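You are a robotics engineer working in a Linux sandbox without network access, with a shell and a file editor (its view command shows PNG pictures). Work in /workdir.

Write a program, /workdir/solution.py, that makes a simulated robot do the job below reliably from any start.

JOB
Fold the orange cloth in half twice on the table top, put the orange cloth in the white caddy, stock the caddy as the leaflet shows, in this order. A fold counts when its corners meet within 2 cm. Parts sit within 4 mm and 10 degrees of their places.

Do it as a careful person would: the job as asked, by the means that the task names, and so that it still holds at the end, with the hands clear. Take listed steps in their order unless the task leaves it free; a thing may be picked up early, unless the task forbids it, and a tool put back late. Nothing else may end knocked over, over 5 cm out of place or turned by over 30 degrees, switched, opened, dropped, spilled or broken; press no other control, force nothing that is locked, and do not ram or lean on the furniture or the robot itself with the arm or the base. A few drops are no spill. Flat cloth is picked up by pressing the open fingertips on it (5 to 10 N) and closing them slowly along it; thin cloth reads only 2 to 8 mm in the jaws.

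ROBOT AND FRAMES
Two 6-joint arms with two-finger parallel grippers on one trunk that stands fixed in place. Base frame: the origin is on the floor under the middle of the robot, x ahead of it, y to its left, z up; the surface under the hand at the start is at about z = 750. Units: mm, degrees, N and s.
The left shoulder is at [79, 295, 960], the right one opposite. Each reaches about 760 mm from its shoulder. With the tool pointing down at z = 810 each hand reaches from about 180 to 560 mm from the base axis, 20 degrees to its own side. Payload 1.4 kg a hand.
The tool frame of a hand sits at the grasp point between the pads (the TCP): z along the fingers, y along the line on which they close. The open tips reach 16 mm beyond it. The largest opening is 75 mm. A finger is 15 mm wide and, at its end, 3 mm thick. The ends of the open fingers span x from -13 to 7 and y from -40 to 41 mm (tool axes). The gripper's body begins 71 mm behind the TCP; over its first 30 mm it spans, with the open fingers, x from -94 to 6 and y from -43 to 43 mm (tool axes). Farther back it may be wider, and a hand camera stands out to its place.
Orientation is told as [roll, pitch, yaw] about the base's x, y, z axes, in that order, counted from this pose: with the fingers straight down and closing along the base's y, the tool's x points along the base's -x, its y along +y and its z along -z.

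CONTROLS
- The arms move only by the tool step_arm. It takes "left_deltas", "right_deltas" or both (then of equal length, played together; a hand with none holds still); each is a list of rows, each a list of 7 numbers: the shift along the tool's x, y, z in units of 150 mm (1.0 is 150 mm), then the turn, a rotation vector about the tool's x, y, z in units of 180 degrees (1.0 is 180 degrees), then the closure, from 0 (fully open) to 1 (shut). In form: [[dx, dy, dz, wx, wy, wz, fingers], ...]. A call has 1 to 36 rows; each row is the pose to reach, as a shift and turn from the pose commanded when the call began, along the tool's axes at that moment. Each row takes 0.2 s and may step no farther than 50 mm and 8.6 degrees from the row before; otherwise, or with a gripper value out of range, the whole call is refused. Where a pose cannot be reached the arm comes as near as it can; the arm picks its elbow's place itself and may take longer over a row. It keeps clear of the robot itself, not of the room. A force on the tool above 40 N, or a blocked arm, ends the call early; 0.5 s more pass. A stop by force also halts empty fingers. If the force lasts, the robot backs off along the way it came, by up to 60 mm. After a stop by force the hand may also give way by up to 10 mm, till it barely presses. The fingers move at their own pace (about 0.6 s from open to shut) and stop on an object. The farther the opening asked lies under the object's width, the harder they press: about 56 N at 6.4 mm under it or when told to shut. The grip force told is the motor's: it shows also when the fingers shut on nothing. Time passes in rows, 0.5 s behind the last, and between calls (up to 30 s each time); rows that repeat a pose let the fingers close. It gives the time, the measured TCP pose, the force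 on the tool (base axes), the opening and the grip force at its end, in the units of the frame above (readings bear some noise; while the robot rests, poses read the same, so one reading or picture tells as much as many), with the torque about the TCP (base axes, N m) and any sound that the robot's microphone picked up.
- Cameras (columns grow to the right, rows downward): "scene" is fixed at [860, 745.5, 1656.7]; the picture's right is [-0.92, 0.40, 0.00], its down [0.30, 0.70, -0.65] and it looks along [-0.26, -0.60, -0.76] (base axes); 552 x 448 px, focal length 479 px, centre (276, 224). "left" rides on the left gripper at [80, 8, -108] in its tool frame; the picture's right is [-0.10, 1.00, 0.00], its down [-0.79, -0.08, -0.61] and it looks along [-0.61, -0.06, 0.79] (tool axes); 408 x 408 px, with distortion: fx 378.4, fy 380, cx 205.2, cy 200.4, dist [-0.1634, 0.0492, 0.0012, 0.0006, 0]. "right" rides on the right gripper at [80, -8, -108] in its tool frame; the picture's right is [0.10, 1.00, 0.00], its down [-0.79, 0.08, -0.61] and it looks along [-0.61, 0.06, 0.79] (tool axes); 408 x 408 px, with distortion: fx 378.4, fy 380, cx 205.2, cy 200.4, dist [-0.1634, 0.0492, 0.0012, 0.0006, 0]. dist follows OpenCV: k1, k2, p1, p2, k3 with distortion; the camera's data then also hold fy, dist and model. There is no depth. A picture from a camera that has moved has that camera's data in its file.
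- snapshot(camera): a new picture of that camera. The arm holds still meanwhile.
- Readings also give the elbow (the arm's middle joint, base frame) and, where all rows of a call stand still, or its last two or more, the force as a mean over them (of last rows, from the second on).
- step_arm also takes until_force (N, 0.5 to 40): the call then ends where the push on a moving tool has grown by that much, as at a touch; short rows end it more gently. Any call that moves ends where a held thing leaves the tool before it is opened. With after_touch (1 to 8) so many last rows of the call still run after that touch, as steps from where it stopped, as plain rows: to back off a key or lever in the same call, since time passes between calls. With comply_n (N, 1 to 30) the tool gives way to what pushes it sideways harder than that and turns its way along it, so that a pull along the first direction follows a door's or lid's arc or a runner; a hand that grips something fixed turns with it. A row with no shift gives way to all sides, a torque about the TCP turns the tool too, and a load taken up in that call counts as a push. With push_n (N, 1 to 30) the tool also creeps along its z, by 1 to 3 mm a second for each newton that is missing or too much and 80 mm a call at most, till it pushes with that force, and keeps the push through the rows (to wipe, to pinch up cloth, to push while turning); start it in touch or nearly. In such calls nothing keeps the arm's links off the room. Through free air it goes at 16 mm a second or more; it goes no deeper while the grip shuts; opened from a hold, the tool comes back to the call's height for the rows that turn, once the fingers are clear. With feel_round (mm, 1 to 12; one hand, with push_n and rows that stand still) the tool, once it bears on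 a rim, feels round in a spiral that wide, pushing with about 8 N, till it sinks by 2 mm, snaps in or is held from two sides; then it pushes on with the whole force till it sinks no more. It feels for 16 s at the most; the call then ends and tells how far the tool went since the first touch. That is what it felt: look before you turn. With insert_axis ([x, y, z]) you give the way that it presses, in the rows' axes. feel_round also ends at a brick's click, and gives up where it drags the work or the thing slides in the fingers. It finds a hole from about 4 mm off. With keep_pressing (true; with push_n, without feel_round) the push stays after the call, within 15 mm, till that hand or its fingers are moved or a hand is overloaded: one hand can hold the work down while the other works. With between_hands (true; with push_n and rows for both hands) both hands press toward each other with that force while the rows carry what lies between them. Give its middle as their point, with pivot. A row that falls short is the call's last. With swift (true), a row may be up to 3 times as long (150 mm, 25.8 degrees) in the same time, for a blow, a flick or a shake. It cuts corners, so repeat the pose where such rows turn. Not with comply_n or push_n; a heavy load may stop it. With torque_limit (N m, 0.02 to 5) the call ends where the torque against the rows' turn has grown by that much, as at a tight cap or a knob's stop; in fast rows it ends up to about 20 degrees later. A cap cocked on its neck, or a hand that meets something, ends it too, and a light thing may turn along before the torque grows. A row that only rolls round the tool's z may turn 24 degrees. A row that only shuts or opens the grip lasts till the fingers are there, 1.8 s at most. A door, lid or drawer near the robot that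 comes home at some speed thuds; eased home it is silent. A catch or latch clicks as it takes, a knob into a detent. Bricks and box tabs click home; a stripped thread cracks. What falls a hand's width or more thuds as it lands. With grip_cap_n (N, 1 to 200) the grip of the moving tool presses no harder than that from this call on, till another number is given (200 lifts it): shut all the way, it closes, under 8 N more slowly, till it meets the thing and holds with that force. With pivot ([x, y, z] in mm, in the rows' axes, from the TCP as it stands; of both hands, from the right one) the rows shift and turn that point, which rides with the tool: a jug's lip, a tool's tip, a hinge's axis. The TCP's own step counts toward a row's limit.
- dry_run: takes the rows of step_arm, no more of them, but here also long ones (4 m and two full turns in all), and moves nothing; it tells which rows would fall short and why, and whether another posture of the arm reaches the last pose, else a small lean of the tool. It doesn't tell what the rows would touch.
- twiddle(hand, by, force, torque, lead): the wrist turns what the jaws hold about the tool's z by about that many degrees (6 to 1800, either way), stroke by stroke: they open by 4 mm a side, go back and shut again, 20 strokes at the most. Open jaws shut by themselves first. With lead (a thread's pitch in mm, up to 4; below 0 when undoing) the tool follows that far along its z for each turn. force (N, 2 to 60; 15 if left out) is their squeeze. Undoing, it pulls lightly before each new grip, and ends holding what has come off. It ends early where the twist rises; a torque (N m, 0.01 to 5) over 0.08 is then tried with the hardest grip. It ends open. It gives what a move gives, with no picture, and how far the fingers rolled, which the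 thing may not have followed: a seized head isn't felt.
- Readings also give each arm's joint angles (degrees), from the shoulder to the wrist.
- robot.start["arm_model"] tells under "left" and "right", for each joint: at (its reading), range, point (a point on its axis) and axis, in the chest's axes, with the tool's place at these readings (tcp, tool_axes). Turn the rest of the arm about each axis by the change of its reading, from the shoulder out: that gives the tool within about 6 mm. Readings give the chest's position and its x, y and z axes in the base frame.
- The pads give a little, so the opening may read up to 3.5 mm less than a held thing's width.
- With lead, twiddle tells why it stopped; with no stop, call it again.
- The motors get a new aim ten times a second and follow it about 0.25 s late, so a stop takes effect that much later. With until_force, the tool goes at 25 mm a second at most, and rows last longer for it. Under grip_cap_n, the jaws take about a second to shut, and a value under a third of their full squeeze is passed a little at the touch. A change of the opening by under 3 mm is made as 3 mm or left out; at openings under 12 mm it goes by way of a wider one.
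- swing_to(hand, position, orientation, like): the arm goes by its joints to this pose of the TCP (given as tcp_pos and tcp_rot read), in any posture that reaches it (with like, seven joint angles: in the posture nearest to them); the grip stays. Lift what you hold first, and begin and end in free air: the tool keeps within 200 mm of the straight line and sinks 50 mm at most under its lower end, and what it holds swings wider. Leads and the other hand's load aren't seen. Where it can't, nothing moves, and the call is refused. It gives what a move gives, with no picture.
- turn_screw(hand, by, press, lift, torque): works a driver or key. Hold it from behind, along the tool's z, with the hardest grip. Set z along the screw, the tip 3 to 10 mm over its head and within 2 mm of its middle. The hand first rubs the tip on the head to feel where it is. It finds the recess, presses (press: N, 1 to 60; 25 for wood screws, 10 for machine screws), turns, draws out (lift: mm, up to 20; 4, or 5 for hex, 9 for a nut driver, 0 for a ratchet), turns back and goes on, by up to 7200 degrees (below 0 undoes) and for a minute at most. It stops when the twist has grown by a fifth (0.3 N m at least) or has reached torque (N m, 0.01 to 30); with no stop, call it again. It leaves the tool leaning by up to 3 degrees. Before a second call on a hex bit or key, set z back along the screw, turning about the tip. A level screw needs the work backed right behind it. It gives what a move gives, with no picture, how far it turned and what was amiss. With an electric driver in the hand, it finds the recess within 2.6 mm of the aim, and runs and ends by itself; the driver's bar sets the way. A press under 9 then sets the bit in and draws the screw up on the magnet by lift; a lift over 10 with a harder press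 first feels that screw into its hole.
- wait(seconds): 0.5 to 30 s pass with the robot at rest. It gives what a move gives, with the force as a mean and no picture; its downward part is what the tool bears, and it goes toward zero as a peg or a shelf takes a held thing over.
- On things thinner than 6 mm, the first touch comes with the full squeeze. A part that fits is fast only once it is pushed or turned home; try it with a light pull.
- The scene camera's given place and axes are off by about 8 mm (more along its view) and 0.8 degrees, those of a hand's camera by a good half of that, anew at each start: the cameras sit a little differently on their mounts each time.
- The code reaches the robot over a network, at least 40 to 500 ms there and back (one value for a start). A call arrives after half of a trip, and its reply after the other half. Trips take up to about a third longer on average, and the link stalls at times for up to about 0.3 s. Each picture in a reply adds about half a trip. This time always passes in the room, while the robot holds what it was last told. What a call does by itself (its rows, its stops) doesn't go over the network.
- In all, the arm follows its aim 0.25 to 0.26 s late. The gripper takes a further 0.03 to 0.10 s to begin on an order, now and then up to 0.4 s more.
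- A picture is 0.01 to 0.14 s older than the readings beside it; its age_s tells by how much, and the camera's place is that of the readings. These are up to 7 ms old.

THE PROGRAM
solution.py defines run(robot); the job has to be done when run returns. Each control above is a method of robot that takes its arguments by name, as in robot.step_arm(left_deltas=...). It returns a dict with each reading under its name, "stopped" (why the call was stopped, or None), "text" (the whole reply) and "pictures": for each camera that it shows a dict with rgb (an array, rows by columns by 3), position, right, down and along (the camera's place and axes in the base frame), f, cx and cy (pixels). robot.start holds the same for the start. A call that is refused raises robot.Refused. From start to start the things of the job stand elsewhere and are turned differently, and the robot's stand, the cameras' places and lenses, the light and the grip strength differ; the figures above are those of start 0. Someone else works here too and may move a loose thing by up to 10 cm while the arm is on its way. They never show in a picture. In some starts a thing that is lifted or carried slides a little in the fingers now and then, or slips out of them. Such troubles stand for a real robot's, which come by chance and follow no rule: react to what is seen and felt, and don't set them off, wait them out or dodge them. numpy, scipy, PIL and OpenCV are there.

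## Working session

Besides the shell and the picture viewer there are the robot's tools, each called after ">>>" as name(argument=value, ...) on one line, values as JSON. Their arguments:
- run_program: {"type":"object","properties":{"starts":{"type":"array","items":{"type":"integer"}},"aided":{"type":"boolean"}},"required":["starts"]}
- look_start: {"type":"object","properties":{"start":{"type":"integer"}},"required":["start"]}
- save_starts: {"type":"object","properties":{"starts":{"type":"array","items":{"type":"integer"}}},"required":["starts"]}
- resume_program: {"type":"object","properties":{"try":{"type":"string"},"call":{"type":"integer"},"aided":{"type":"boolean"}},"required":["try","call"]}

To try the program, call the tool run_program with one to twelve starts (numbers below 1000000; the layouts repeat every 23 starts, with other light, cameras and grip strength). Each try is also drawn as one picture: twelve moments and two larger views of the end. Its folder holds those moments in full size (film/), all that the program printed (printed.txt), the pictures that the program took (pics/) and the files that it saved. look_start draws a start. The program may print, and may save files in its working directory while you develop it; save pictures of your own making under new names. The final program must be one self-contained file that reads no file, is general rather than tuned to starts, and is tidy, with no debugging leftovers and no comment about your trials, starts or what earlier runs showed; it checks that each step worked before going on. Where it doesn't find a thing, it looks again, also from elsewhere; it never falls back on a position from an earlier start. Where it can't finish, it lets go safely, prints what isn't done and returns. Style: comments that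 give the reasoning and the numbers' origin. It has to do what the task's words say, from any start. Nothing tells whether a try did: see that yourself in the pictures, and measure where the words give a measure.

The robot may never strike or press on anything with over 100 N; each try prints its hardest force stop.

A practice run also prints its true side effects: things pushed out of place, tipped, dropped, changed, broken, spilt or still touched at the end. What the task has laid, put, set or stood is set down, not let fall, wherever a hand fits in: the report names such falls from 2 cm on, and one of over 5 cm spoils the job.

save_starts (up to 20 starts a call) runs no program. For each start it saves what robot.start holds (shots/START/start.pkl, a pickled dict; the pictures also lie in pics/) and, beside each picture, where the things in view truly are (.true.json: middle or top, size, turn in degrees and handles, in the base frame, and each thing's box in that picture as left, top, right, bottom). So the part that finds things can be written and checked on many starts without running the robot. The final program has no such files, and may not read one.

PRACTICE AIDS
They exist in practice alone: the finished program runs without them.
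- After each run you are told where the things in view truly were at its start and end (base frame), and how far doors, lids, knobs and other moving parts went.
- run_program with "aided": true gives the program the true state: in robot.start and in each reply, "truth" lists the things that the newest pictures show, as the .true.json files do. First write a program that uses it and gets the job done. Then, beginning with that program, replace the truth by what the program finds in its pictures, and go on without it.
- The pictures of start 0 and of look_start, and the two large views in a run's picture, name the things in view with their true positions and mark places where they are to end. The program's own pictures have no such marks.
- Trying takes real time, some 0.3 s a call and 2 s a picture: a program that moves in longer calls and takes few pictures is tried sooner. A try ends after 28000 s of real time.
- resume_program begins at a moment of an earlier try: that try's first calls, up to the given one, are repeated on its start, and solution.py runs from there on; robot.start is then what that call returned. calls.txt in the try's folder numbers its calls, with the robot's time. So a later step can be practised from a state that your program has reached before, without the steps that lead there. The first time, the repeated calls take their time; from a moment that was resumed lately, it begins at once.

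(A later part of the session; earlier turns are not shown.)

```bash
cd /workdir; cat src/65_kit.py
```

```text
# ------------------------------------------------------------------ handling the parts

SEEN = 0.27    # a part that is there shows 0.35 to 0.9 of its edges, a wrong guess under 0.25
# Tool axes: the place on the pads where a part's axis is to lie. A lying part is taken nearer to the
# fingertips, which then stay off the table.
PAD, PAD_END = vec(-3, 0, 0), vec(0, 0, 8)
# Heights at which a part is gripped: on its straight flank, with the fingertips just above a hole's rim.
GRIP_HEIGHTS = {"spray": 58, "refill bottle": 57, "water bottle": 57, "funnel": 62, "brush": 62}
SEARCHED = 285    # mm from the table's edge: the strip in which the things of the job stand
CLOTH_END = 500    # the cloth, and the hands that slide it, stay to the left of this
CLOTH_WORK = vec(538, 70)    # a camera at the cloth's right corner would touch a bottle that stands within this
NO_LOAD = np.zeros((0, 4))


class Cramped(Trouble):
    """No hand has the room to take a part."""


class Crowded(Trouble):
    """No free place is known for a part."""


class Awkward(Trouble):
    """A part cannot be brought to its goal as it is held."""


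def backed(pose, distance):
    return pose[0] - distance * pose[1][..., 2], pose[1]


def stands(pose):
    return pose[1][2, 2] > 0.9


class Kit:
    """Finds the five parts, and carries them."""

    def __init__(self, survey):
        self.survey, self.room, self.arms = survey, survey.room, list(survey.arms.values())
        self.parts = [Part(name) for name in OUTLINES]
        self.views, self.seated = [], []
        self.level = np.zeros((0, 3))    # places where a bottle can stand
        self.cloth_to_fold = True
        self.arm = self.part = self.hold = None    # who carries what, and its pose in the hand

    def note(self, part, pose):
        part.pose = pose
        self.room.things.pop(part.name, None)
        if pose is not None:
            self.room.things[part.name] = part.balls()

    def others(self, part):
        return [other for other in self.parts if other is not part and other.pose is not None]

    def balls(self):
        return np.vstack([NO_LOAD, *[part.balls() for part in self.others(None)]])

    def check(self, part, view, pose, slack=10):
        """The pose near a guess at which a part rests, and the share of its edges that the picture shows."""
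        pose = part.resting(pose[0], pose[1][:, 2])
        spread = (slack, slack, 3, 0.5, 0.5) if stands(pose) else (slack, 3, slack, 0.8, 12)
        pose, share = part.fit(view, pose, spread, self.others(part), (HOLE_DEPTH + 1) * (stands(pose) and part.slim))
        if share > SEEN:
            self.see_level(part, view, pose)
        # One picture tells the distance poorly: the part is where the sight meets its resting height.
        rest, sight = part.resting(pose[0], pose[1][:, 2]), unit(carried(pose, part.length / 2 * Z) - view.pose[0])
        return shifted(rest, at_height(sight, 0) * (rest[0] - pose[0])[2] / sight[2] * (sight[2] < -0.4)), share

    def see_level(self, part, view, pose):
        """Notes whether a part rests on the brown table, on the cloth or on the grey board."""
        if stands(pose):
            points = pose[0] + (part.radii[0] + 5) * toward(np.arange(0, 360, 15))
        else:
            points = carried(pose, grid(vec(-1, 1) * (part.radius + 4), [0], np.linspace(0, 60, 12)))
        points[:, 2] = TABLE_Z + BOARD / 2
        seen = view.shows(view.project(points)) & (view.pose[0][2] > TABLE_Z + 0.4 * norm(points - view.pose[0]))
        for one, place in [(part, pose), *[(other, other.pose) for other in self.others(part)]]:
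            seen &= ~one.covers(points, view.pose[0], place)
        if seen.sum() > 3:
            brown = pick(cv2.GaussianBlur(warmth(view), (0, 0), 1.0), view.project(points[seen]))
            part.level = np.median(np.select([brown < 0.6, brown < 4.2], [BOARD, 0], 3.5))

    def recognise(self, part, views):
        """A part's likeliest pose in the pictures, or None, and whether two of them agree on it."""
        places = self.room.at(*grid(np.arange(-250, TABLE_END, 4), np.arange(-8, SEARCHED + 10, 4)).T)
        places = places[np.any([view.shows(view.project(places + 40 * Z)) for view in views], 0)]
        best = (SEEN + 0.05, None, False)
        for lying in (False, True):
            part.level = BOARD / 2
            guess = part.search(views, places, lying)
            fits = sorted((self.check(part, view, guess, 5) for view in views), key=lambda fit: -fit[1])[:2]
            shares = [share for _, share in fits if share >= 0] or [0]
            if np.mean(shares) > best[0] and self.room.local(carried(fits[0][0], part.length / 2 * Z))[1] < SEARCHED + 10:
                agreed = len(shares) == 2 and shares[1] > 0.7 * SEEN
                best = np.mean(shares), blend(fits[0][0], fits[1][0], 0.5 * agreed), agreed
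                if best[0] > 0.6:
                    break
        return best[1:]

    def find(self, parts, x=520):
        """Looks along the table, first around x, until these parts are found."""
        for part in parts:
            self.note(part, None)
        # An unknown part may stand anywhere.
        self.room.boxes["unknown"] = [box(self.room.frame, (-600, TABLE_END), (0, 900), (0, 125))]
        areas = [self.room.at(*grid((middle - 125, middle + 125), (10, 250), (40,)).T) for middle in
                 np.minimum(x + vec(0, 0, 0, -150, -150, 100, 100, -350, -350, -550, -550), TABLE_END - 110)]
        self.views, hinted = [], None
        while areas and len(self.views) < 16 and any(part.pose is None for part in parts):
            # What one picture alone has shown is looked at next, but not twice running.
            hinted = None if hinted is None else carried(hinted, grid((-40, 40), (-40, 40), (0, 100)))
            area = areas.pop(0) if hinted is None else hinted
            for arm in sorted(self.arms, key=lambda arm: norm(area.mean(0) - TURRET[arm.side])):
                pose = self.survey.vantage(arm, area, 380 if hinted is None else 320, self.views[-2:])
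                if pose is not None:
                    self.room.travel(arm, pose, ("unknown",) * bool(fingertips(arm)[2] < TABLE_Z + 125), FULL_GAP)
                    self.views.append(self.survey.picture(arm))
                    break
            followed, hinted = hinted is not None, None
            for part in parts:
                if part.pose is None and len(self.views) >= 2:
                    pose, agreed = self.recognise(part, self.views[-4:])
                    self.note(part, pose if agreed else None)
                    hinted = hinted if agreed or followed or pose is None else pose
        del self.room.boxes["unknown"]
        if any(part.pose is None for part in parts):
            raise Trouble("not found: " + ", ".join(part.name for part in parts if part.pose is None))
        self.see_places()

    def begin(self):
        # Behind the strip stand other things: low ones first, then sprayers and a carton, and on the
        # left the leaflet.
        frame, brush = self.room.frame, self.parts[-1]
        self.room.boxes["behind"] = [box(frame, (190, TABLE_END), (SEARCHED, 900), (0, 75)),
                                     box(frame, (190, TABLE_END), (400, 900), (0, 135)),
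                                     box(frame, (-600, 190), (370, 900), (0, 300))]
        self.find(self.parts)
        if brush.upright:    # it stands near the right end of a block, which may be turned by 15 degrees
            self.room.boxes["holder"] = [box((at_height(brush.pose[0], TABLE_Z), frame[1]), (-96, 30), (-35, 35), (0, 38))]

    def ratings(self, arm, poses, gap, part, up, back):
        """How ill each of many poses suits the hand, together with the ways `up` from it and `back` to where
        it looks with open fingers; inf where it cannot be."""
        costs = np.full(len(poses[0]), np.inf)
        rooms = joint_room(arm.joints(poses))
        tried = np.flatnonzero(rooms.min(1) > 3)
        poses, but = chosen(poses, tried), (part.name, self.room.other(arm).side)
        misfits = np.hstack([self.room.misfits(arm, pose, width, but) for pose, width in
                             ((poses, gap), (shifted(poses, up * Z), gap), (backed(poses, back), min(gap + 20, FULL_GAP)))])
        cramped = (np.maximum(25 - rooms[tried], 0) ** 2).sum(1) / 400
        tips = body(arm, poses, gap)[:, :TIP_BALLS]
        fits = (misfits.max(1, initial=0) < 2) & ((tips[..., 2] - tips[..., 3]).min(1, initial=np.inf) > TABLE_Z + 3)
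        costs[tried] = np.where(fits, (misfits ** 2).sum(1) / 3 + cramped, np.inf)
        return costs

    def opening(self, part):
        return 2 * part.radius + 18

    def reach_in(self, part, height):
        """How far the hand goes forward from where it looks to where it grips."""
        return part.length - height + 32 if part.upright else 65

    def plan(self, part, goals, heights):
        """The arm, the grip (as a pose of the hand in the part's frame) and the one of the goals that best
        let the part be taken and set down; or None."""
        # Tilts count from the part's length. The camera sees a held part and its hole best when the
        # hand leans a little; a part that stays lying is best taken from above.
        if stands(goals[0]):
            tilts = np.arange(-65, 66, 13 if part.upright else 5)
            awkward = ((tilts - 15) / 40) ** 2
        else:
            tilts = np.r_[-130:-49:10, 50:131:10]
            awkward = ((abs(tilts) - 90) / 40) ** 2
        azimuths = np.arange(0, 360, 9)
        grips = grid(heights, tilts, azimuths)
        local = placed(grips[:, :1] * Z, tool(grips[:, 2], grips[:, 1]), PAD if part.upright else PAD_END)
        best, way_in = (np.inf, None), self.reach_in(part, min(heights))
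        for arm in self.arms:
            taking = self.ratings(arm, compose(part.pose, local), self.opening(part), part, 45, way_in).reshape(-1, len(azimuths))
            useful = np.flatnonzero(np.repeat(np.isfinite(taking.min(1)), len(azimuths)))
            for rank, goal in enumerate(goals if len(useful) else ()):
                setting = np.full(len(grips), np.inf)
                setting[useful] = self.ratings(arm, compose(goal, chosen(local, useful)), self.opening(part) - 6, part,
                                               70 if part.upright else 45, way_in)
                setting = setting.reshape(taking.shape)
                costs = (taking + (setting.min(1, keepdims=True) if stands(goal) else setting)).ravel()
                costs += np.interp(grips[:, 1], tilts, awkward) + 0.3 * rank
                if costs.min() < best[0]:
                    best = costs.min(), (arm, chosen(local, costs.argmin()), goal)
        return best[1]

    def take(self, part, goals, heights):
        """Grips a part and lifts it. Returns the one of the goals that it is to go to."""
        least = SEEN
        for _ in range(6):
            plan = self.plan(part, goals, heights)
            if plan is None:
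                raise Cramped(f"no hand can take the {part.name} and set it down")
            arm, local, goal = plan
            way_in, before = self.reach_in(part, local[0][2]), part.pose
            self.room.travel(arm, backed(compose(before, local), way_in), (), min(self.opening(part) + 20, FULL_GAP))
            pose, share = self.check(part, self.survey.picture(arm), before)
            if share < least:
                self.find([part], self.room.local(before[0])[0])
                if apart(before, part.pose)[0] < 20:    # it is there, but shows little from where the hand comes
                    least /= 2
                continue
            self.note(part, pose)
            if apart(before, pose)[0] > 15:
                continue
            grasp = compose(pose, local)
            if not arm.move(backed(grasp, way_in - 10), backed(grasp, 18), speed=110, opening=self.opening(part)):
                arm.move(grasp, speed=50)
                arm.settle(grasp, 2.5, 1)
                grip({arm: [0] * 3}, grip_cap_n=45)
                if -7 < arm.gap - 2 * part.radius < 1.5:    # the pads give, and the spray is thinner beside its label
                    # The pads have centred the part between them; its x axis is taken along theirs.
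                    place, axes = relative(arm.pose, pose)
                    axis, start = unit(axes[:, 2] * vec(1, 0, 1)), arm.pose
                    if not arm.move(shifted(start, 12 * Z), shifted(start, 45 * Z), speed=60, free=False):
                        if part.upright and not part.slim:
                            self.level = np.vstack([self.level, pose[0]])
                        self.note(part, None)
                        self.arm, self.part = arm, part
                        self.holding((place * vec(1, 0, 1), np.c_[np.cross(Y, axis), Y, axis]))
                        return goal
                    arm.move(shifted(arm.pose, -6 * Z), speed=30, free=False)    # it slid out: let it stand again
                grip({arm: [self.opening(part)] * 2})
            arm.move(backed(arm.pose, way_in), speed=100)
        raise Trouble(f"the {part.name} could not be gripped")

    def holding(self, hold):
        self.hold = hold
        self.arm.load = NO_LOAD if hold is None else self.part.balls(hold)
        if hold is None:
            self.arm = self.part = None

    @property
    def held(self):
        return compose(self.arm.pose, self.hold)

    def in_hand(self, view, felt=False):
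        """Corrects the held part's pose by a picture. Returns whether the part was seen. Its depth in
        the grip is kept unless it has clearly slid; if that depth was `felt`, it is kept anyway."""
        part, arm = self.part, self.arm
        others = self.others(part)
        pose, height = self.held, norm(self.hold[0])
        if part.slim:
            likeness(view, pale=True)    # its thin end takes on the white of the caddy below
            pose, share = part.fit(view, part.swung(view, pose, height), (1, 1.5, 0.8, 1, 1), others)
        else:
            pose, share = part.fit(view, pose, (8, 1.5, 0.8, 1, 5), others)
        if not felt and part.radius > 10:
            slid, slid_share = part.fit(view, pose, (4, 1.5, 10, 1, 4), others)
            if slid_share > share and norm(slid[0] - pose[0]) > 8:
                pose, share = slid, slid_share
        if 0 <= share < SEEN:
            guesses = [compose(arm.pose, compose((np.zeros(3), about(Y, tilt)), compose(self.hold, (-slide * Z, np.eye(3)))))
                       for slide, tilt in grid((0, 20, 40), (0, 15, -15))]
            other, other_share = max((part.fit(view, guess, (8, 1.5, 10, 1, 8), others) for guess in guesses),
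                                     key=lambda fit: fit[1])
            if other_share > share + 0.15:
                pose, share = other, other_share
        if share > 0.6 * SEEN:
            self.holding(relative(arm.pose, part.swung(view, pose, height) if part.slim else pose))
        return share > 0.6 * SEEN

    def settings(self, foot):
        """The hand's poses all around that stand the held part on `foot`, and how ill each suits it."""
        arm = self.arm
        poses = compose((foot, about(Z, np.arange(0, 360, 3.0))), inverted(self.hold))
        arm.load = NO_LOAD
        but = (self.room.other(arm).side,)
        costs = sum(self.room.strain(arm, pose, self.opening(self.part) - 6, but)
                    for pose in (poses, backed(poses, 50), shifted(poses, 50 * Z))) / 3
        self.holding(self.hold)
        # The camera is to see the foot past the other parts.
        eyes = compose(poses, self.survey.mounts[arm.side])[0][:, None]
        sights = (foot + HOLE_DEPTH * Z + unit(eyes - foot) * np.arange(20, 120, 10)[:, None]) @ np.eye(3, 4)
        costs += 0.7 * (clearance(sights, np.vstack([self.balls(), np.zeros(4)])).min(1) < 4)
        return poses, costs + (np.maximum(25 - joint_room(arm.joints(poses)), 0) ** 2).sum(1) / 400

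    def setting(self, foot, like=None):
        """The hand's pose that stands the held part on `foot`, turned as it suits best or as in `like`."""
        if like is not None:
            return compose((foot, about(Z, heading(like[1] @ self.hold[1][:, 1]) - 90)), inverted(self.hold))
        poses, costs = self.settings(foot)
        if costs.min() > 60:
            raise Awkward(f"the hand cannot set the {self.part.name} down as it holds it")
        return chosen(poses, costs.argmin())

    def release(self):
        """Opens the fingers where the part rests, draws back and takes a picture of it."""
        arm, part = self.arm, self.part
        arm.relax()
        pose, height = self.held, norm(self.hold[0])
        grip({arm: [arm.gap + 6, self.opening(part) - 6]})
        self.holding(None)
        self.note(part, part.resting(pose[0], pose[1][:, 2]))
        start = arm.pose
        arm.move(backed(start, 15), backed(start, 35), speed=70)
        back, wider = backed(start, self.reach_in(part, height)), min(self.opening(part) + 14, FULL_GAP)
        roomy = self.room.air(body(arm, blend(start, back, 0.8), wider), (part.name,)).min() > 8
        arm.move(back, speed=110, opening=wider if roomy else None)
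        return self.survey.picture(arm)

    def see_places(self):
        """Notes the places well to the right of the cloth where the pictures show only board or only wood."""
        spots = self.room.at(*grid(np.arange(490, TABLE_END - 25, 10), np.arange(40, 250, 10), (2,)).T)
        disc = np.vstack([radius * toward(np.arange(0, 360, 20)) for radius in (9, 18, 27)])
        plain, grey = np.zeros((2, len(spots)))
        for view in self.views:
            view = view.without(self.balls())
            seen = view.project(spots[:, None] + disc)
            brown = pick(cv2.GaussianBlur(warmth(view), (0, 0), 1.5), seen)
            even = (abs(brown + 0.4) < 1.2).all(1) | (abs(brown - 3.3) < 2.2).all(1)
            plain += np.where(even, 1, -1) * view.shows(seen).all(1)
            grey += (0.6 - brown.mean(1)) * (even & view.shows(seen).all(1))
        spots[:, 2] = TABLE_Z + BOARD * (grey > 0)
        self.level = np.unique(np.vstack([self.level, spots[plain > 0]]).round(), axis=0)

    def seek_places(self):
        """Looks at the table's right end from a new side, with an empty hand."""
        area = self.room.at(*grid((550, TABLE_END - 15), (20, 240)).T)
        arm = min((arm for arm in self.arms if arm is not self.arm), key=lambda arm: norm(area.mean(0) - TURRET[arm.side]))
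        self.views.append(self.survey.look(arm, area, 340, earlier=self.views[-3:]))
        self.see_places()

    def cloth_is_gone(self):
        """Where its right edge lay, the table is bare and level."""
        self.cloth_to_fold = False
        self.level = np.vstack([self.level, self.room.at(385, np.arange(40, 250, 10))])

    def free_spots(self, part):
        """Up to five level places for a part, as poses, with the most room around them."""
        air = self.room.air(np.c_[self.level + 35 * Z, np.full(len(self.level), 18)], ("table", part.name))
        places = self.room.local(self.level)[:, :2]
        air[(places < CLOTH_WORK + 30).all(1) & self.cloth_to_fold] = 0
        rating = np.minimum(air, 50) - abs(places[:, 0] - 540) / 20
        spots = []
        for index in np.argsort(-rating):
            if air[index] > 8 and all(norm(self.level[index] - other) > 35 for other in spots):
                spots.append(self.level[index])
        if not spots:
            raise Crowded("there is no free place to stand a bottle")
        return [(spot, np.eye(3)) for spot in spots[:5]]

    def clear(self, part):
        """Stands a bottle on a free place, if it lies or is in the way of the work on the cloth."""
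        if self.part is None:
            if part.pose is None:
                self.find([part])
            if part.upright and (self.room.local(part.pose[0])[:2] > CLOTH_WORK).any():
                return
        goals = self.free_spots(part)
        if self.part is None:
            heights = GRIP_HEIGHTS[part.name] - (vec(0) if part.upright else vec(5, 17))
            if not part.upright and self.plan(part, goals, heights) is None:
                self.lay_out(part, lambda: self.plan(part, self.free_spots(part), heights))
            goals = [self.take(part, self.free_spots(part), heights)]
        self.set_down(goals)

    def lay_out(self, part, suits):
        """Moves a lying part to where a hand can take it aslant, as `suits` tells for the place noted."""
        start, middle = part.pose, part.length / 2 * Z
        flanks = [height for height in (14, 27, 40, 54) if np.interp(height, part.heights, part.radii) > part.radius - 2.5]
        for x, y in ((330, 130), (260, 100), (650, 170), (530, 90), (70, 90), self.room.local(carried(start, middle))[:2]):
            goals = []
            for angle in range(0, 360, 30):
                goal = placed(self.room.at(x, y, part.radius + 2), along(toward(angle)), middle)
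                self.note(part, goal)
                if self.room.air(part.balls(), (part.name, "table")).min() > 5 and suits():
                    goals.append(goal)
            self.note(part, start)
            if goals and self.plan(part, goals, flanks):
                break
        else:
            raise Cramped(f"no hand can take the lying {part.name}")
        goal = self.take(part, goals, flanks)
        spin = about(Z, heading(goal[1][:, 2]) - heading(self.held[1][:, 2]))
        pose = placed(carried(goal, middle), spin @ self.arm.pose[1], carried(self.hold, middle))
        self.room.travel(self.arm, shifted(pose, 35 * Z), speed=170)
        self.arm.move(shifted(pose, 10 * Z), shifted(pose, -5 * Z), speed=30, free=False)
        pose, share = self.check(part, self.release(), part.pose)
        self.note(part, pose)

    def make_room(self, part):
        """Sets the nearest standing bottle farther away from a part."""
        def distance(pose):
            return norm((pose[0] - part.pose[0])[:2])

        for other in sorted(self.others(part), key=lambda other: distance(other.pose)):
            if other.upright and not other.slim and other not in self.seated:
                goals = [goal for goal in self.free_spots(other) if distance(goal) > distance(other.pose) + 20]
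                goals.sort(key=distance, reverse=True)
                if goals and self.plan(other, goals, (GRIP_HEIGHTS[other.name],)):
                    return self.set_down([self.take(other, goals, (GRIP_HEIGHTS[other.name],))])
        raise Trouble(f"no room can be made around the {part.name}")

    def set_down(self, goals):
        """Stands the held part on the one of these free places that suits the hand best."""
        arm, part = self.arm, self.part
        foot = min((goal[0] for goal in goals), key=lambda foot: self.settings(foot)[1].min())
        pose, part.level = self.setting(foot), foot[2] - TABLE_Z
        self.room.travel(arm, shifted(pose, 40 * Z), speed=170)
        arm.move(shifted(pose, 25 * Z), speed=60)
        self.in_hand(self.survey.picture(arm))
        pose = self.setting(foot, pose)
        if arm.move(shifted(pose, 12 * Z), shifted(pose, -7 * Z), speed=25, free=False) and (arm.pose[0] - pose[0])[2] > 5:
            self.level = self.level[norm(self.level - foot) > 40]
            raise Trouble(f"the hand cannot come down there with the {part.name}")
        pose, share = self.check(part, self.release(), part.pose)
        self.note(part, pose if share > SEEN else None)
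        if share < SEEN:
            raise Trouble(f"the {part.name} does not stand")

    def after_trouble(self):
        """Finds out whether a carried part is still in the hand, and empties a hand that has lost it."""
        if self.views:    # a search was broken off
            self.room.boxes.pop("unknown", None)
        arm = self.arm
        if arm is not None and (arm.gap < 5 or not self.in_hand(self.survey.picture(arm))):
            self.holding(None)
        for arm in self.arms:
            if arm is not self.arm and arm.opening < arm.gap - 2:
                grip({arm: [min(arm.gap + 14, FULL_GAP)] * 2})
                arm.move(backed(arm.pose, 40), speed=80)
```

```bash
cd /workdir; cat src/80_stock.py src/90_run.py
```

```text
# ------------------------------------------------------------------ stocking the caddy

CADDY_MIDDLE = vec(0, (TRAY_BACK + BLOCK_BACK) / 2, 0)
CADDY_WEIGHT = vec(0, 70, 0)    # about where it bears: the block and the bottles are the heavy end
# The caddy's way (x, y, turn) in the room's frame. It is turned near the edge, where its corners,
# 177 from its middle, clear the things behind the strip.
TURNING = vec((90, 140, 0), (150, 108, -35), (190, 108, -60))


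def at_height_of(pose, other, above):
    """A pose moved straight up or down to `above` mm over another."""
    return at_height(pose[0], other[0][2] + above), pose[1]


class Stocking:
    """The holes are beyond the reach of an upright hand. So the caddy is drawn to the place where the
    cloth lay, with its holes toward the parts, and is put back afterwards."""

    def __init__(self, kit):
        self.kit, self.survey, self.room = kit, kit.survey, kit.room
        self.home = None    # where the caddy was taken from

    def spot(self):
        """The caddy's middle and turn in the room's frame."""
        place, axes = relative(self.room.frame, self.survey.caddy)
        return np.r_[(place + axes @ CADDY_MIDDLE)[:2], heading(axes[:, 0])]

    def pose(self, spots):
        axes = self.room.frame[1] @ about(Z, spots[..., 2])
        return self.room.at(spots[..., 0], spots[..., 1]) - axes @ CADDY_MIDDLE, axes

    def seat(self, part, caddy=None):
        """Where a part's foot belongs."""
        return carried(caddy or self.survey.caddy, vec(HOLE_X[self.kit.parts.index(part)], HOLE_Y, BLOCK_TOP - HOLE_DEPTH))

    def follow(self):
        for part in self.kit.seated:
            self.kit.note(part, (self.seat(part), np.eye(3)))

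    def locate(self, arm):
        """Looks for the caddy around where it is thought to be."""
        views = []
        for attempt in range(4):
            views.append(self.survey.look(arm, self.survey.caddy_corners(), 320 + 50 * attempt, earlier=views))
            view = views[-1].without(self.kit.balls())
            if self.survey.see_caddy(view, 30):
                return self.follow()
            score, spot = spot_caddy(view)    # someone may have moved it
            if score > 0.58 or attempt == 1:
                self.survey.guess(self.survey.CADDY, spot if score > 0.58 else self.survey.x[self.survey.CADDY],
                                  np.diag(vec(20, 20, 6) ** 2))
                self.follow()
                if self.survey.see_caddy(views[-1].without(self.kit.balls()), 48):
                    return self.follow()
        raise Trouble("the caddy was lost from sight")

    def wall_grip(self, spots):
        """The arm and the grip on one of the tray's walls, in the caddy's frame, that suit the whole way."""
        side = CADDY_HALF - WALL / 2
        walls = np.array([*[(s * side, y, 90) for s in (-1, 1) for y in range(-75, 60, 20)],
                          *[(x, TRAY_BACK + WALL / 2, 0) for x in range(-100, 101, 25)]])
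        grips = grid(range(len(walls)), (0, 180), range(-35, 46, 5))
        walls = walls[grips[:, 0].astype(int)]
        # The fingertips end 4 mm above the tray's floor.
        local = placed(np.c_[walls[:, :2], np.full(len(walls), TRAY_FLOOR + 7)], tool(walls[:, 2] + grips[:, 1], grips[:, 2]))
        riders = [part.name for part in self.kit.seated]
        # Drawn along a line that passes far from its weight, the caddy twists the soft wrist and stays behind.
        poses = self.pose(spots)
        steps = np.einsum("ni,nij->nj", np.diff(poses[0] + poses[1] @ CADDY_WEIGHT, axis=0), poses[1][1:])
        levers = np.cross(local[0][:, None] - CADDY_WEIGHT, unit(steps))[..., 2]
        best = (np.inf, None, None)
        for arm in self.kit.arms:
            rooms = np.min([joint_room(arm.joints(compose(self.pose(spot), local))) for spot in spots], 0)
            tried = np.argsort(-rooms.min(1))[:150]
            costs = (np.maximum(20 - rooms[tried], 0) ** 2).sum(1) / 100 + 1000 * (rooms[tried].min(1) < 2)
            costs += ((levers[tried] / 60) ** 2).mean(1)
            but = ("caddy", self.room.other(arm).side)
            for i, spot in enumerate(spots):
                poses = compose(self.pose(spot), chosen(local, tried))
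                costs += self.room.strain(arm, poses, 26, (*but, *riders, "cloth") if i else but) / (len(spots) if i else 1)
            if costs.min() < best[0]:
                best = costs.min(), arm, chosen(local, tried[costs.argmin()])
        if best[0] > 500:
            raise Trouble("no hand can draw the caddy")
        return best[1:]

    def draw(self, marks):
        """Slides the caddy through these spots by a wall of its tray."""
        for attempt in range(3):
            way = np.vstack([self.spot(), marks])
            way[0, 2] = way[1, 2] + wrap(way[0, 2] - way[1, 2])
            spots = np.vstack([np.linspace(a, b, int(max(norm(b - a) / 25, 2)), endpoint=False)
                               for a, b in zip(way[:-1], way[1:])] + [way[-1]])
            arm, local = self.wall_grip(spots)
            self.room.park(self.room.other(arm))
            self.room.travel(arm, shifted(compose(self.survey.caddy, local), 55 * Z), opening=FULL_GAP)
            if not self.survey.see_caddy(self.survey.picture(arm).without(self.kit.balls()), 18):
                self.locate(arm)
                self.room.travel(arm, shifted(compose(self.survey.caddy, local), 55 * Z))
            self.home = self.spot() if self.home is None else self.home
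            grasp = compose(self.survey.caddy, local)
            arm.move(shifted(grasp, 22 * Z), speed=100, opening=26)
            arm.move(grasp, speed=50)
            grip({arm: [0] * 2}, grip_cap_n=200)
            if 0.8 < arm.gap < 9 and apart(arm.pose, grasp)[0] < 7:
                path = [compose(self.pose(spot), local) for spot in spots[1:]]
                if not arm.move(*path, speed=70, free=False):
                    for _ in range(2):    # the soft arm lags behind: pull on by as much
                        arm.move(path[-1], speed=40, free=False, onward=True)
                arm.relax()
            place, axes = compose(arm.pose, inverted(local))
            moved = compose((place, axes), inverted(self.survey.caddy))
            self.survey.guess(self.survey.CADDY, np.r_[place[:2], heading(axes[:, 0])], np.diag(vec(12, 12, 5) ** 2))
            self.follow()
            if "cloth" in self.room.things:
                self.room.things["cloth"][:, :2] = carried(moved, self.room.things["cloth"][:, :3])[:, :2]
            grip({arm: [24] * 2})
            arm.move(shifted(arm.pose, 20 * Z), shifted(arm.pose, 60 * Z), speed=100)
            self.locate(arm)
            off = self.spot() - marks[-1]
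            if norm(off[:2]) < 24 + 8 * attempt and abs(wrap(off[2])) < 12:
                return
            # Go on with the mark after the one that it has got to.
            marks = marks[min(norm(way - self.spot()).argmin(), len(marks) - 1):]
        raise Trouble("the caddy could not be drawn to its place")

    def bring(self):
        # The parts' board reaches up to 140 mm to the left of the brush.
        lefts = self.room.local(self.kit.balls()[:, :3])[:, 0] - self.kit.balls()[:, 3]
        limit = min(lefts.min() - 18, self.room.local(self.kit.parts[-1].pose[0])[0] - 140)
        self.draw(np.vstack([TURNING, (np.clip(limit - CADDY_HALF, 200, 300), 140, -90)]))

    def put_back(self):
        self.draw(np.vstack([TURNING[::-1], self.home]))

    def sight_seat(self, part, view, pose, guess, search):
        """A part's seat as this very picture shows it, which is free of the arm's errors; or None. It is
        within `search` mm of `guess`, and the part is at `pose`."""
        caddy, eye, seat = self.survey.caddy, view.pose[0], self.seat(part)
        points, tangents = caddy_edges((eye - caddy[0]) @ caddy[1], 3)
        points, tangents = carried(caddy, points), tangents @ caddy[1].T
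        useful = (norm(points - seat - HOLE_DEPTH * Z) < 60) & ~part.covers(points, eye, pose)
        for other in self.kit.others(part):
            useful &= ~other.covers(points, eye)
        spots, steps = view.across(points, tangents)
        useful &= view.shows(spots)
        points, steps = points[useful], steps[useful]
        if len(points) < 15:
            return None
        white, shifts = view.tone.min(2), guess - seat + grid(*[range(-search, search + 1)] * 2, [0])
        (du, dv), tried = slopes(white, 2.0), view.project(points + shifts[:, None])
        score = np.clip(pick(du, tried) * steps[:, 0] + pick(dv, tried) * steps[:, 1], -0.1, 0.4).sum(1)
        shift, image = shifts[score.argmax()], cv2.GaussianBlur(white, (0, 0), 0.9)
        for reach in (4, 2.5):
            found, weight = view.edges(image, view.project(points + shift), steps, reach, lambda d: d / 0.5)
            shift, miss, _ = robust_fit(lambda x: ((view.project(points + x) - found) * steps).sum(1) * weight,
                                        shift, reach / 3, (guess - seat, vec(search, search, 0.1) / 2))
        good = (weight > 0.4) & (abs(miss) < 1.2)
        return seat + shift if good.sum() > max(12, 0.35 * len(points)) else None

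    def insert(self):
        """Sets the held part into its hole. Returns where the hole was seen."""
        kit, arm, part = self.kit, self.kit.arm, self.kit.part
        for back in (0, 65, 0):    # a hand that leans far sees the hole only from farther back
            pose = kit.setting(self.seat(part))
            aside = back * unit(at_height(compose(pose, self.survey.mounts[arm.side])[0] - self.seat(part), 0))
            self.room.travel(arm, shifted(pose, (HOLE_DEPTH + 40) * Z + aside), speed=170)
            view = self.survey.picture(arm)
            kit.in_hand(view)
            foot = self.sight_seat(part, view, kit.held, self.seat(part), 12)
            if foot is not None:
                break
            if back:
                self.locate(arm)
        else:
            foot = self.seat(part)    # as the caddy was just seen from above
        if back:
            self.room.travel(arm, shifted(kit.setting(foot, pose), (HOLE_DEPTH + 40) * Z), speed=170)
        arm.move(shifted(kit.setting(foot, pose), (HOLE_DEPTH + 20) * Z), speed=50)
        felt = False
        for attempt in range(6):
            view = self.survey.picture(arm)
            kit.in_hand(view, felt)
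            seen = self.sight_seat(part, view, kit.held, foot, 4)
            foot = foot if seen is None else seen
            pose = kit.setting(foot, pose)
            # After two misses the fault is not chance, and the places around are tried.
            self.hover(foot + (HOLE_DEPTH + 7) * Z + 2.5 * toward(90 * attempt) * (attempt > 1), pose)
            arm.move(at_height_of(arm.pose, pose, HOLE_DEPTH - 11), speed=25, free=False, onward=True)
            if (arm.pose[0] - pose[0])[2] < HOLE_DEPTH - 6:
                # The hole leads now: go straight down from where it has put the hand, rocking if it jams.
                down = at_height_of(arm.pose, pose, -6)
                arm.move(down, speed=35, free=False, onward=True)
                for depth in (2, 8):
                    if (arm.pose[0] - pose[0])[2] > 4:
                        arm.move(*[shifted(down, 3 * toward(a) - depth * Z) for a in range(0, 400, 60)],
                                 shifted(down, -depth * Z), speed=30, free=False)
                if (arm.pose[0] - pose[0])[2] < 14:
                    return foot
            if (arm.pose[0] - pose[0])[2] > HOLE_DEPTH - 12:
                # It stands on the rim, which tells how deep it is in the grip.
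                kit.holding(relative(arm.pose, (at_height(kit.held[0], foot[2] + HOLE_DEPTH - 1), kit.held[1])))
                felt = True
            arm.move(at_height_of(arm.pose, kit.setting(foot, pose), HOLE_DEPTH + 14), speed=40, free=False)
        raise Trouble(f"the {part.name} does not enter its hole")

    def hover(self, point, pose):
        """Brings the held part's foot from above to a point. The rim's chamfer catches it from 3 mm off,
        and the sticking joints scatter as much, so the hand comes down anew until it is well within."""
        arm, drift = self.kit.arm, np.zeros(3)
        for attempt in range(12):
            aim = self.kit.setting(point - drift, pose)
            arm.move(shifted(aim, 13 * Z), aim, speed=45, free=False)
            miss = self.kit.held[0] - point
            if norm(miss[:2]) < 1.2 + 0.12 * attempt and miss[2] > -5:
                break
            drift += 0.6 * miss

    def sits(self, part, view, guess):
        """Whether a picture shows a part down in its hole; None if it cannot tell."""
        foot = self.sight_seat(part, view, (guess, np.eye(3)), guess, 3)
        foot = guess if foot is None else foot
        pose, share = part.fit(view, (foot, np.eye(3)), (1.5, 1.5, 12, 2, 2), self.kit.others(part), HOLE_DEPTH + 1)
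        return None if share < 0 else share > SEEN and norm(pose[0] - foot) < 9

    def stock(self, part):
        kit = self.kit
        if kit.part is None:
            if part.pose is None:
                kit.find([part], 420)
            if norm((part.pose[0] - self.seat(part))[:2]) < 15 and part.upright:    # it has got there after all
                kit.seated.append(part)
                return self.follow()
            if not part.upright and not part.slim:
                kit.clear(part)
            goals, heights = [(self.seat(part), np.eye(3))], (GRIP_HEIGHTS[part.name],)
            if not part.upright and kit.plan(part, goals, heights) is None:
                kit.lay_out(part, lambda: kit.plan(part, goals, heights))
            kit.take(part, goals, heights)
        foot = self.insert()
        if not self.sits(part, kit.release(), foot):
            kit.note(part, None)
            raise Trouble(f"the {part.name} does not sit in its hole")
        kit.seated.append(part)
        self.follow()


# ------------------------------------------------------------------ the job

class Job:
    """The steps in their order, each checked, and tried again where it has gone wrong."""

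    def __init__(self, robot):
        self.survey = Survey(robot)
        self.room, self.kit = self.survey.room, Kit(self.survey)
        self.cloth, self.stocking = Cloth(self.kit), Stocking(self.kit)
        # A picture that shows too little can also upset a fit.
        self.mishaps = Trouble, robot.Refused, ValueError, cv2.error
        self.undone = ["first fold", "second fold", "cloth in the caddy",
                       *[f"{part.name} in its hole" for part in self.kit.parts]]

    def attempt(self, step, part=None, tries=5):
        """Runs a step, which may concern a part, until it succeeds or has had its tries."""
        trouble = None
        for _ in range(tries):
            try:
                if trouble is not None:
                    self.recover(trouble, part)
                return step() if part is None else step(part)
            except self.mishaps as new:
                print(f"Trouble: {new}")
                trouble = new
        raise trouble

    def recover(self, trouble, part):
        kit = self.kit
        self.cloth.after_trouble()
        kit.after_trouble()
        if isinstance(trouble, Crowded):
            kit.seek_places()
        if kit.part is not None and (kit.part is not part or isinstance(trouble, Awkward)):
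            kit.set_down(kit.free_spots(kit.part))
        if isinstance(trouble, Cramped):
            kit.make_room(part)

    def clear_cloth(self):
        """Takes the bottles off the cloth and out of the hands' way."""
        kit = self.kit
        for part in sorted(kit.parts, key=lambda part: self.room.local(part.pose[0])[0]):
            if not part.slim and (part.upright or self.room.local(part.balls()[:, :3])[:, 0].min() < CLOTH_END):
                try:
                    self.attempt(kit.clear, part)
                except self.mishaps:
                    if part.pose is None or not part.upright:    # one that stands can be worked round
                        raise

    def fold_and_put_in(self):
        cloth, room = self.cloth, self.room
        # The parts topple at a touch, and so they do when their board is pushed.
        room.berth, room.boxes["board"] = 8, [box(room.frame, (420, TABLE_END), (5, 260), (0, BOARD))]
        self.attempt(cloth.first_fold, tries=3)
        self.undone.remove("first fold")
        self.attempt(cloth.second_fold, tries=2)
        if self.attempt(cloth.corners_meet):
            self.undone.remove("second fold")
        self.attempt(lambda: self.stocking.locate(cloth.hands[LEFT]))
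        self.attempt(cloth.put_in, tries=2)
        if not self.attempt(cloth.is_in):
            raise Trouble("the cloth does not lie in the tray")
        self.undone.remove("cloth in the caddy")
        room.berth = 0
        del room.boxes["board"]

    def each(self, step, parts, tries):
        """Runs a step for each part. Those that fail have a second turn, when the others are out of their way."""
        for _ in range(2):
            failed = []
            for part in parts:
                try:
                    self.attempt(step, part, tries)
                except self.mishaps:
                    failed.append(part)
                    self.let_go()
            parts = failed if len(failed) < len(parts) else []

    def stock(self):
        kit = self.kit
        # Until the caddy is drawn there, the cloth's place gives room to turn a lying bottle round.
        kit.cloth_is_gone()
        self.each(kit.clear, [part for part in kit.parts[::-1] if not part.slim and not part.upright], 4)
        self.undone.append("caddy back in its place")
        self.attempt(self.stocking.bring)
        self.each(self.stocking.stock, kit.parts, 6)
        self.undone = [step for step in self.undone if step not in [f"{part.name} in its hole" for part in kit.seated]]
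        self.attempt(self.stocking.put_back)
        self.undone.remove("caddy back in its place")

    def work(self):
        self.attempt(self.survey.begin, tries=2)
        self.attempt(self.kit.begin, tries=2)
        self.clear_cloth()
        self.fold_and_put_in()
        self.stock()

    def let_go(self):
        """Sets down whatever a hand still holds."""
        self.attempt(lambda: self.recover(None, None), tries=3)

    def withdraw(self):
        self.let_go()
        for arm in self.kit.arms:
            self.attempt(lambda: self.room.park(arm), tries=2)


def run(robot):
    job = Job(robot)
    for stage in (job.work, job.withdraw):
        try:
            stage()
        except job.mishaps as trouble:
            print(f"Given up: {trouble}")
    print("Not done: " + ", ".join(job.undone) if job.undone else "The job is done.")
```

```bash
cd /workdir; cat exp/j1.py; cat exp/h7.py; cat fake.py | head -150
```

```text
_print=print
def print(*a,**k):
    if a and str(a[0]).startswith(('Trouble','Given')):
        log('TROUBLE',traceback.format_exc()); _print('['+str(a[0])[:70]+']',end=' ')
    else: _print(*a,**k)
def after(cls,name,f):
    g=getattr(cls,name)
    def h(s,*a,**k):
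        r=g(s,*a,**k); f(s,r,*a); return r
    setattr(cls,name,h)
def say(*a): _print(*a,round(NOW['t']),end='| '); log('@@',*a)
def GG(n): return gaps(n) if NOW['robot'].start.get('truth') else ''
after(Kit,'begin',lambda s,r:(log('## parts',*[P(p) for p in s.parts]),say('found')))
after(Job,'clear_cloth',lambda s,r:say('clear'))
after(Cloth,'corners_meet',lambda s,r:say(f'F{s.layers//2}',int(r),GG(2 if s.layers==2 else 6)))
after(Cloth,'is_in',lambda s,r:(log('STATE in',TS()),say('in',int(r),GG(6))))
after(Stocking,'bring',lambda s,r:say('drawn'))
after(Stocking,'stock',lambda s,r,p:say(p.name[:3]))
after(Stocking,'put_back',lambda s,r:say('back',(s.spot()-s.home).round(),GG(6)))
def why(room,arm,pose,gap,but):
    balls=body(arm,pose,gap); out={}
    q=arm.joints(pose); out['joint']=(joint_room(q).argmin(),round(joint_room(q).min()))
    for n,t in room.things.items():
        if n not in but:
            c=clearance(balls,t)
            if c.min()<10: out[n]=(int(c.argmin()),round(c.min()))
    for n,bs in room.boxes.items():
        for b in bs:
            c=off_box(balls,*b)
            if n=='table': c=c+4; c[:TIP_BALLS]=100
            if c.min()<10 and n not in but: out[n]=(int(c.argmin()),round(c.min()))
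    return out
def cc(s):
    kit=s.kit; room=s.room
    print('X',START,'turret',room.local(TURRET['right']).round(),room.local(TURRET['left']).round())
    for part in kit.parts:
        if part.upright or room.local(part.pose[0])[0]<520: continue
        print(' ',part.name,room.local(part.pose[0]).round())
        for name,tilts,heights in (('above',np.r_[-130:-49:10,50:131:10],(14,27,40,52)),('aslant',np.arange(-65,66,5),(41,53))):
          for arm in kit.arms:
            grips=grid(heights,tilts,np.arange(0,360,9)); local=placed(grips[:,:1]*Z,tool(grips[:,2],grips[:,1]),PAD_END)
            poses=compose(part.pose,local); gap=kit.opening(part); but=(part.name,room.other(arm).side)
            r=kit.ratings(arm,poses,gap,part,65)
            m=np.hstack([room.misfits(arm,p,w,but) for p,w in ((poses,gap),(shifted(poses,50*Z),gap),(backed(poses,65),gap+20))]).max(1)
            tips=body(arm,poses,gap)[:,:TIP_BALLS]; m+=100*((tips[...,2]-tips[...,3]).min(1)<TABLE_Z+3)
            i=m.argmin(); p=chosen(poses,i)
            if m[i]<30: print('   ',name,arm.side,np.isfinite(r).sum(),round(m[i],1),grips[i],why(room,arm,p,gap,but),why(room,arm,shifted(p,50*Z),gap,but),why(room,arm,backed(p,65),gap+20,but))
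    raise KeyError
Job.clear_cloth=cc
# kinematic stand-in for the robot, to catch plain bugs before a run
import pickle,sys,json,os,time,numpy as np
os.makedirs('/workdir/tmp/fk',exist_ok=True); os.chdir('/workdir/tmp/fk')
G={}; exec(compile(open('/workdir/tmp/sol.py').read(),'/workdir/tmp/sol.py','exec'),G)
class R:
    class Refused(Exception): pass
    def __init__(s,n):
        s.start=pickle.load(open(f'/workdir/shots/{n}/start.pkl','rb')); s.start['truth']=json.load(open(f'/workdir/shots/{n}/pics/000_scene.true.json'))['things']
        s.c={h:(np.array(s.start[h+'_tcp_pos']),G['from_rpy'](s.start[h+'_tcp_rot'])) for h in('left','right')}; s.t=0; s.gap={h:75. for h in s.c}
        s.m={h:G['stated_mount'](s,h) for h in s.c}
    def rep(s):
        r=dict(s.start); r['stopped']=None; r['text']=''; r['time_s']=round(s.t,1); r['pictures']=dict(r['pictures'])
        for h,(p,A) in s.c.items():
            r[h+'_tcp_pos']=p.tolist(); r[h+'_tcp_rot']=G['to_rpy'](A).tolist(); c=G['compose']((p,A),s.m[h]); r[h+'_finger_gap']=max(s.gap[h],3)
            r['pictures'][h]=dict(r['pictures'][h],position=c[0],right=c[1][:,0],down=c[1][:,1],along=c[1][:,2])
        return r
    def step_arm(s,**k):
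        for h in s.c:
            if h+'_deltas' in k:
                d=np.array(k[h+'_deltas']); assert len(d)<=36; p,A=s.c[h]; s.c[h]=(p+A@d[-1,:3]*150,A@G['turn'](d[-1,3:6]*180)); s.gap[h]=75*(1-d[-1,6]); assert 0<=d[:,6].min()<=d[:,6].max()<=1
        s.t+=len(d)*.2+.7; return s.rep()
    def swing_to(s,hand,position,orientation): s.c[hand]=(np.array(position),G['from_rpy'](orientation)); s.t+=2.5; return s.rep()
    def snapshot(s,camera): s.t+=.3; return s.rep()
    def wait(s,seconds): s.t+=seconds; return s.rep()
G["Survey"].see_caddy=lambda s,*a:True
G["Survey"].see_edge=lambda s,*a:True
G['true_mount']=lambda v,m:m
if os.path.exists('/workdir/exp/fakes.py'): exec(open('/workdir/exp/fakes.py').read(),G)
for n in sys.argv[1:]: r=R(int(n)); t=time.process_time(); G['START']=int(n); G['run'](r); print(n,'time',round(r.t),'cpu',round(time.process_time()-t,1))
```

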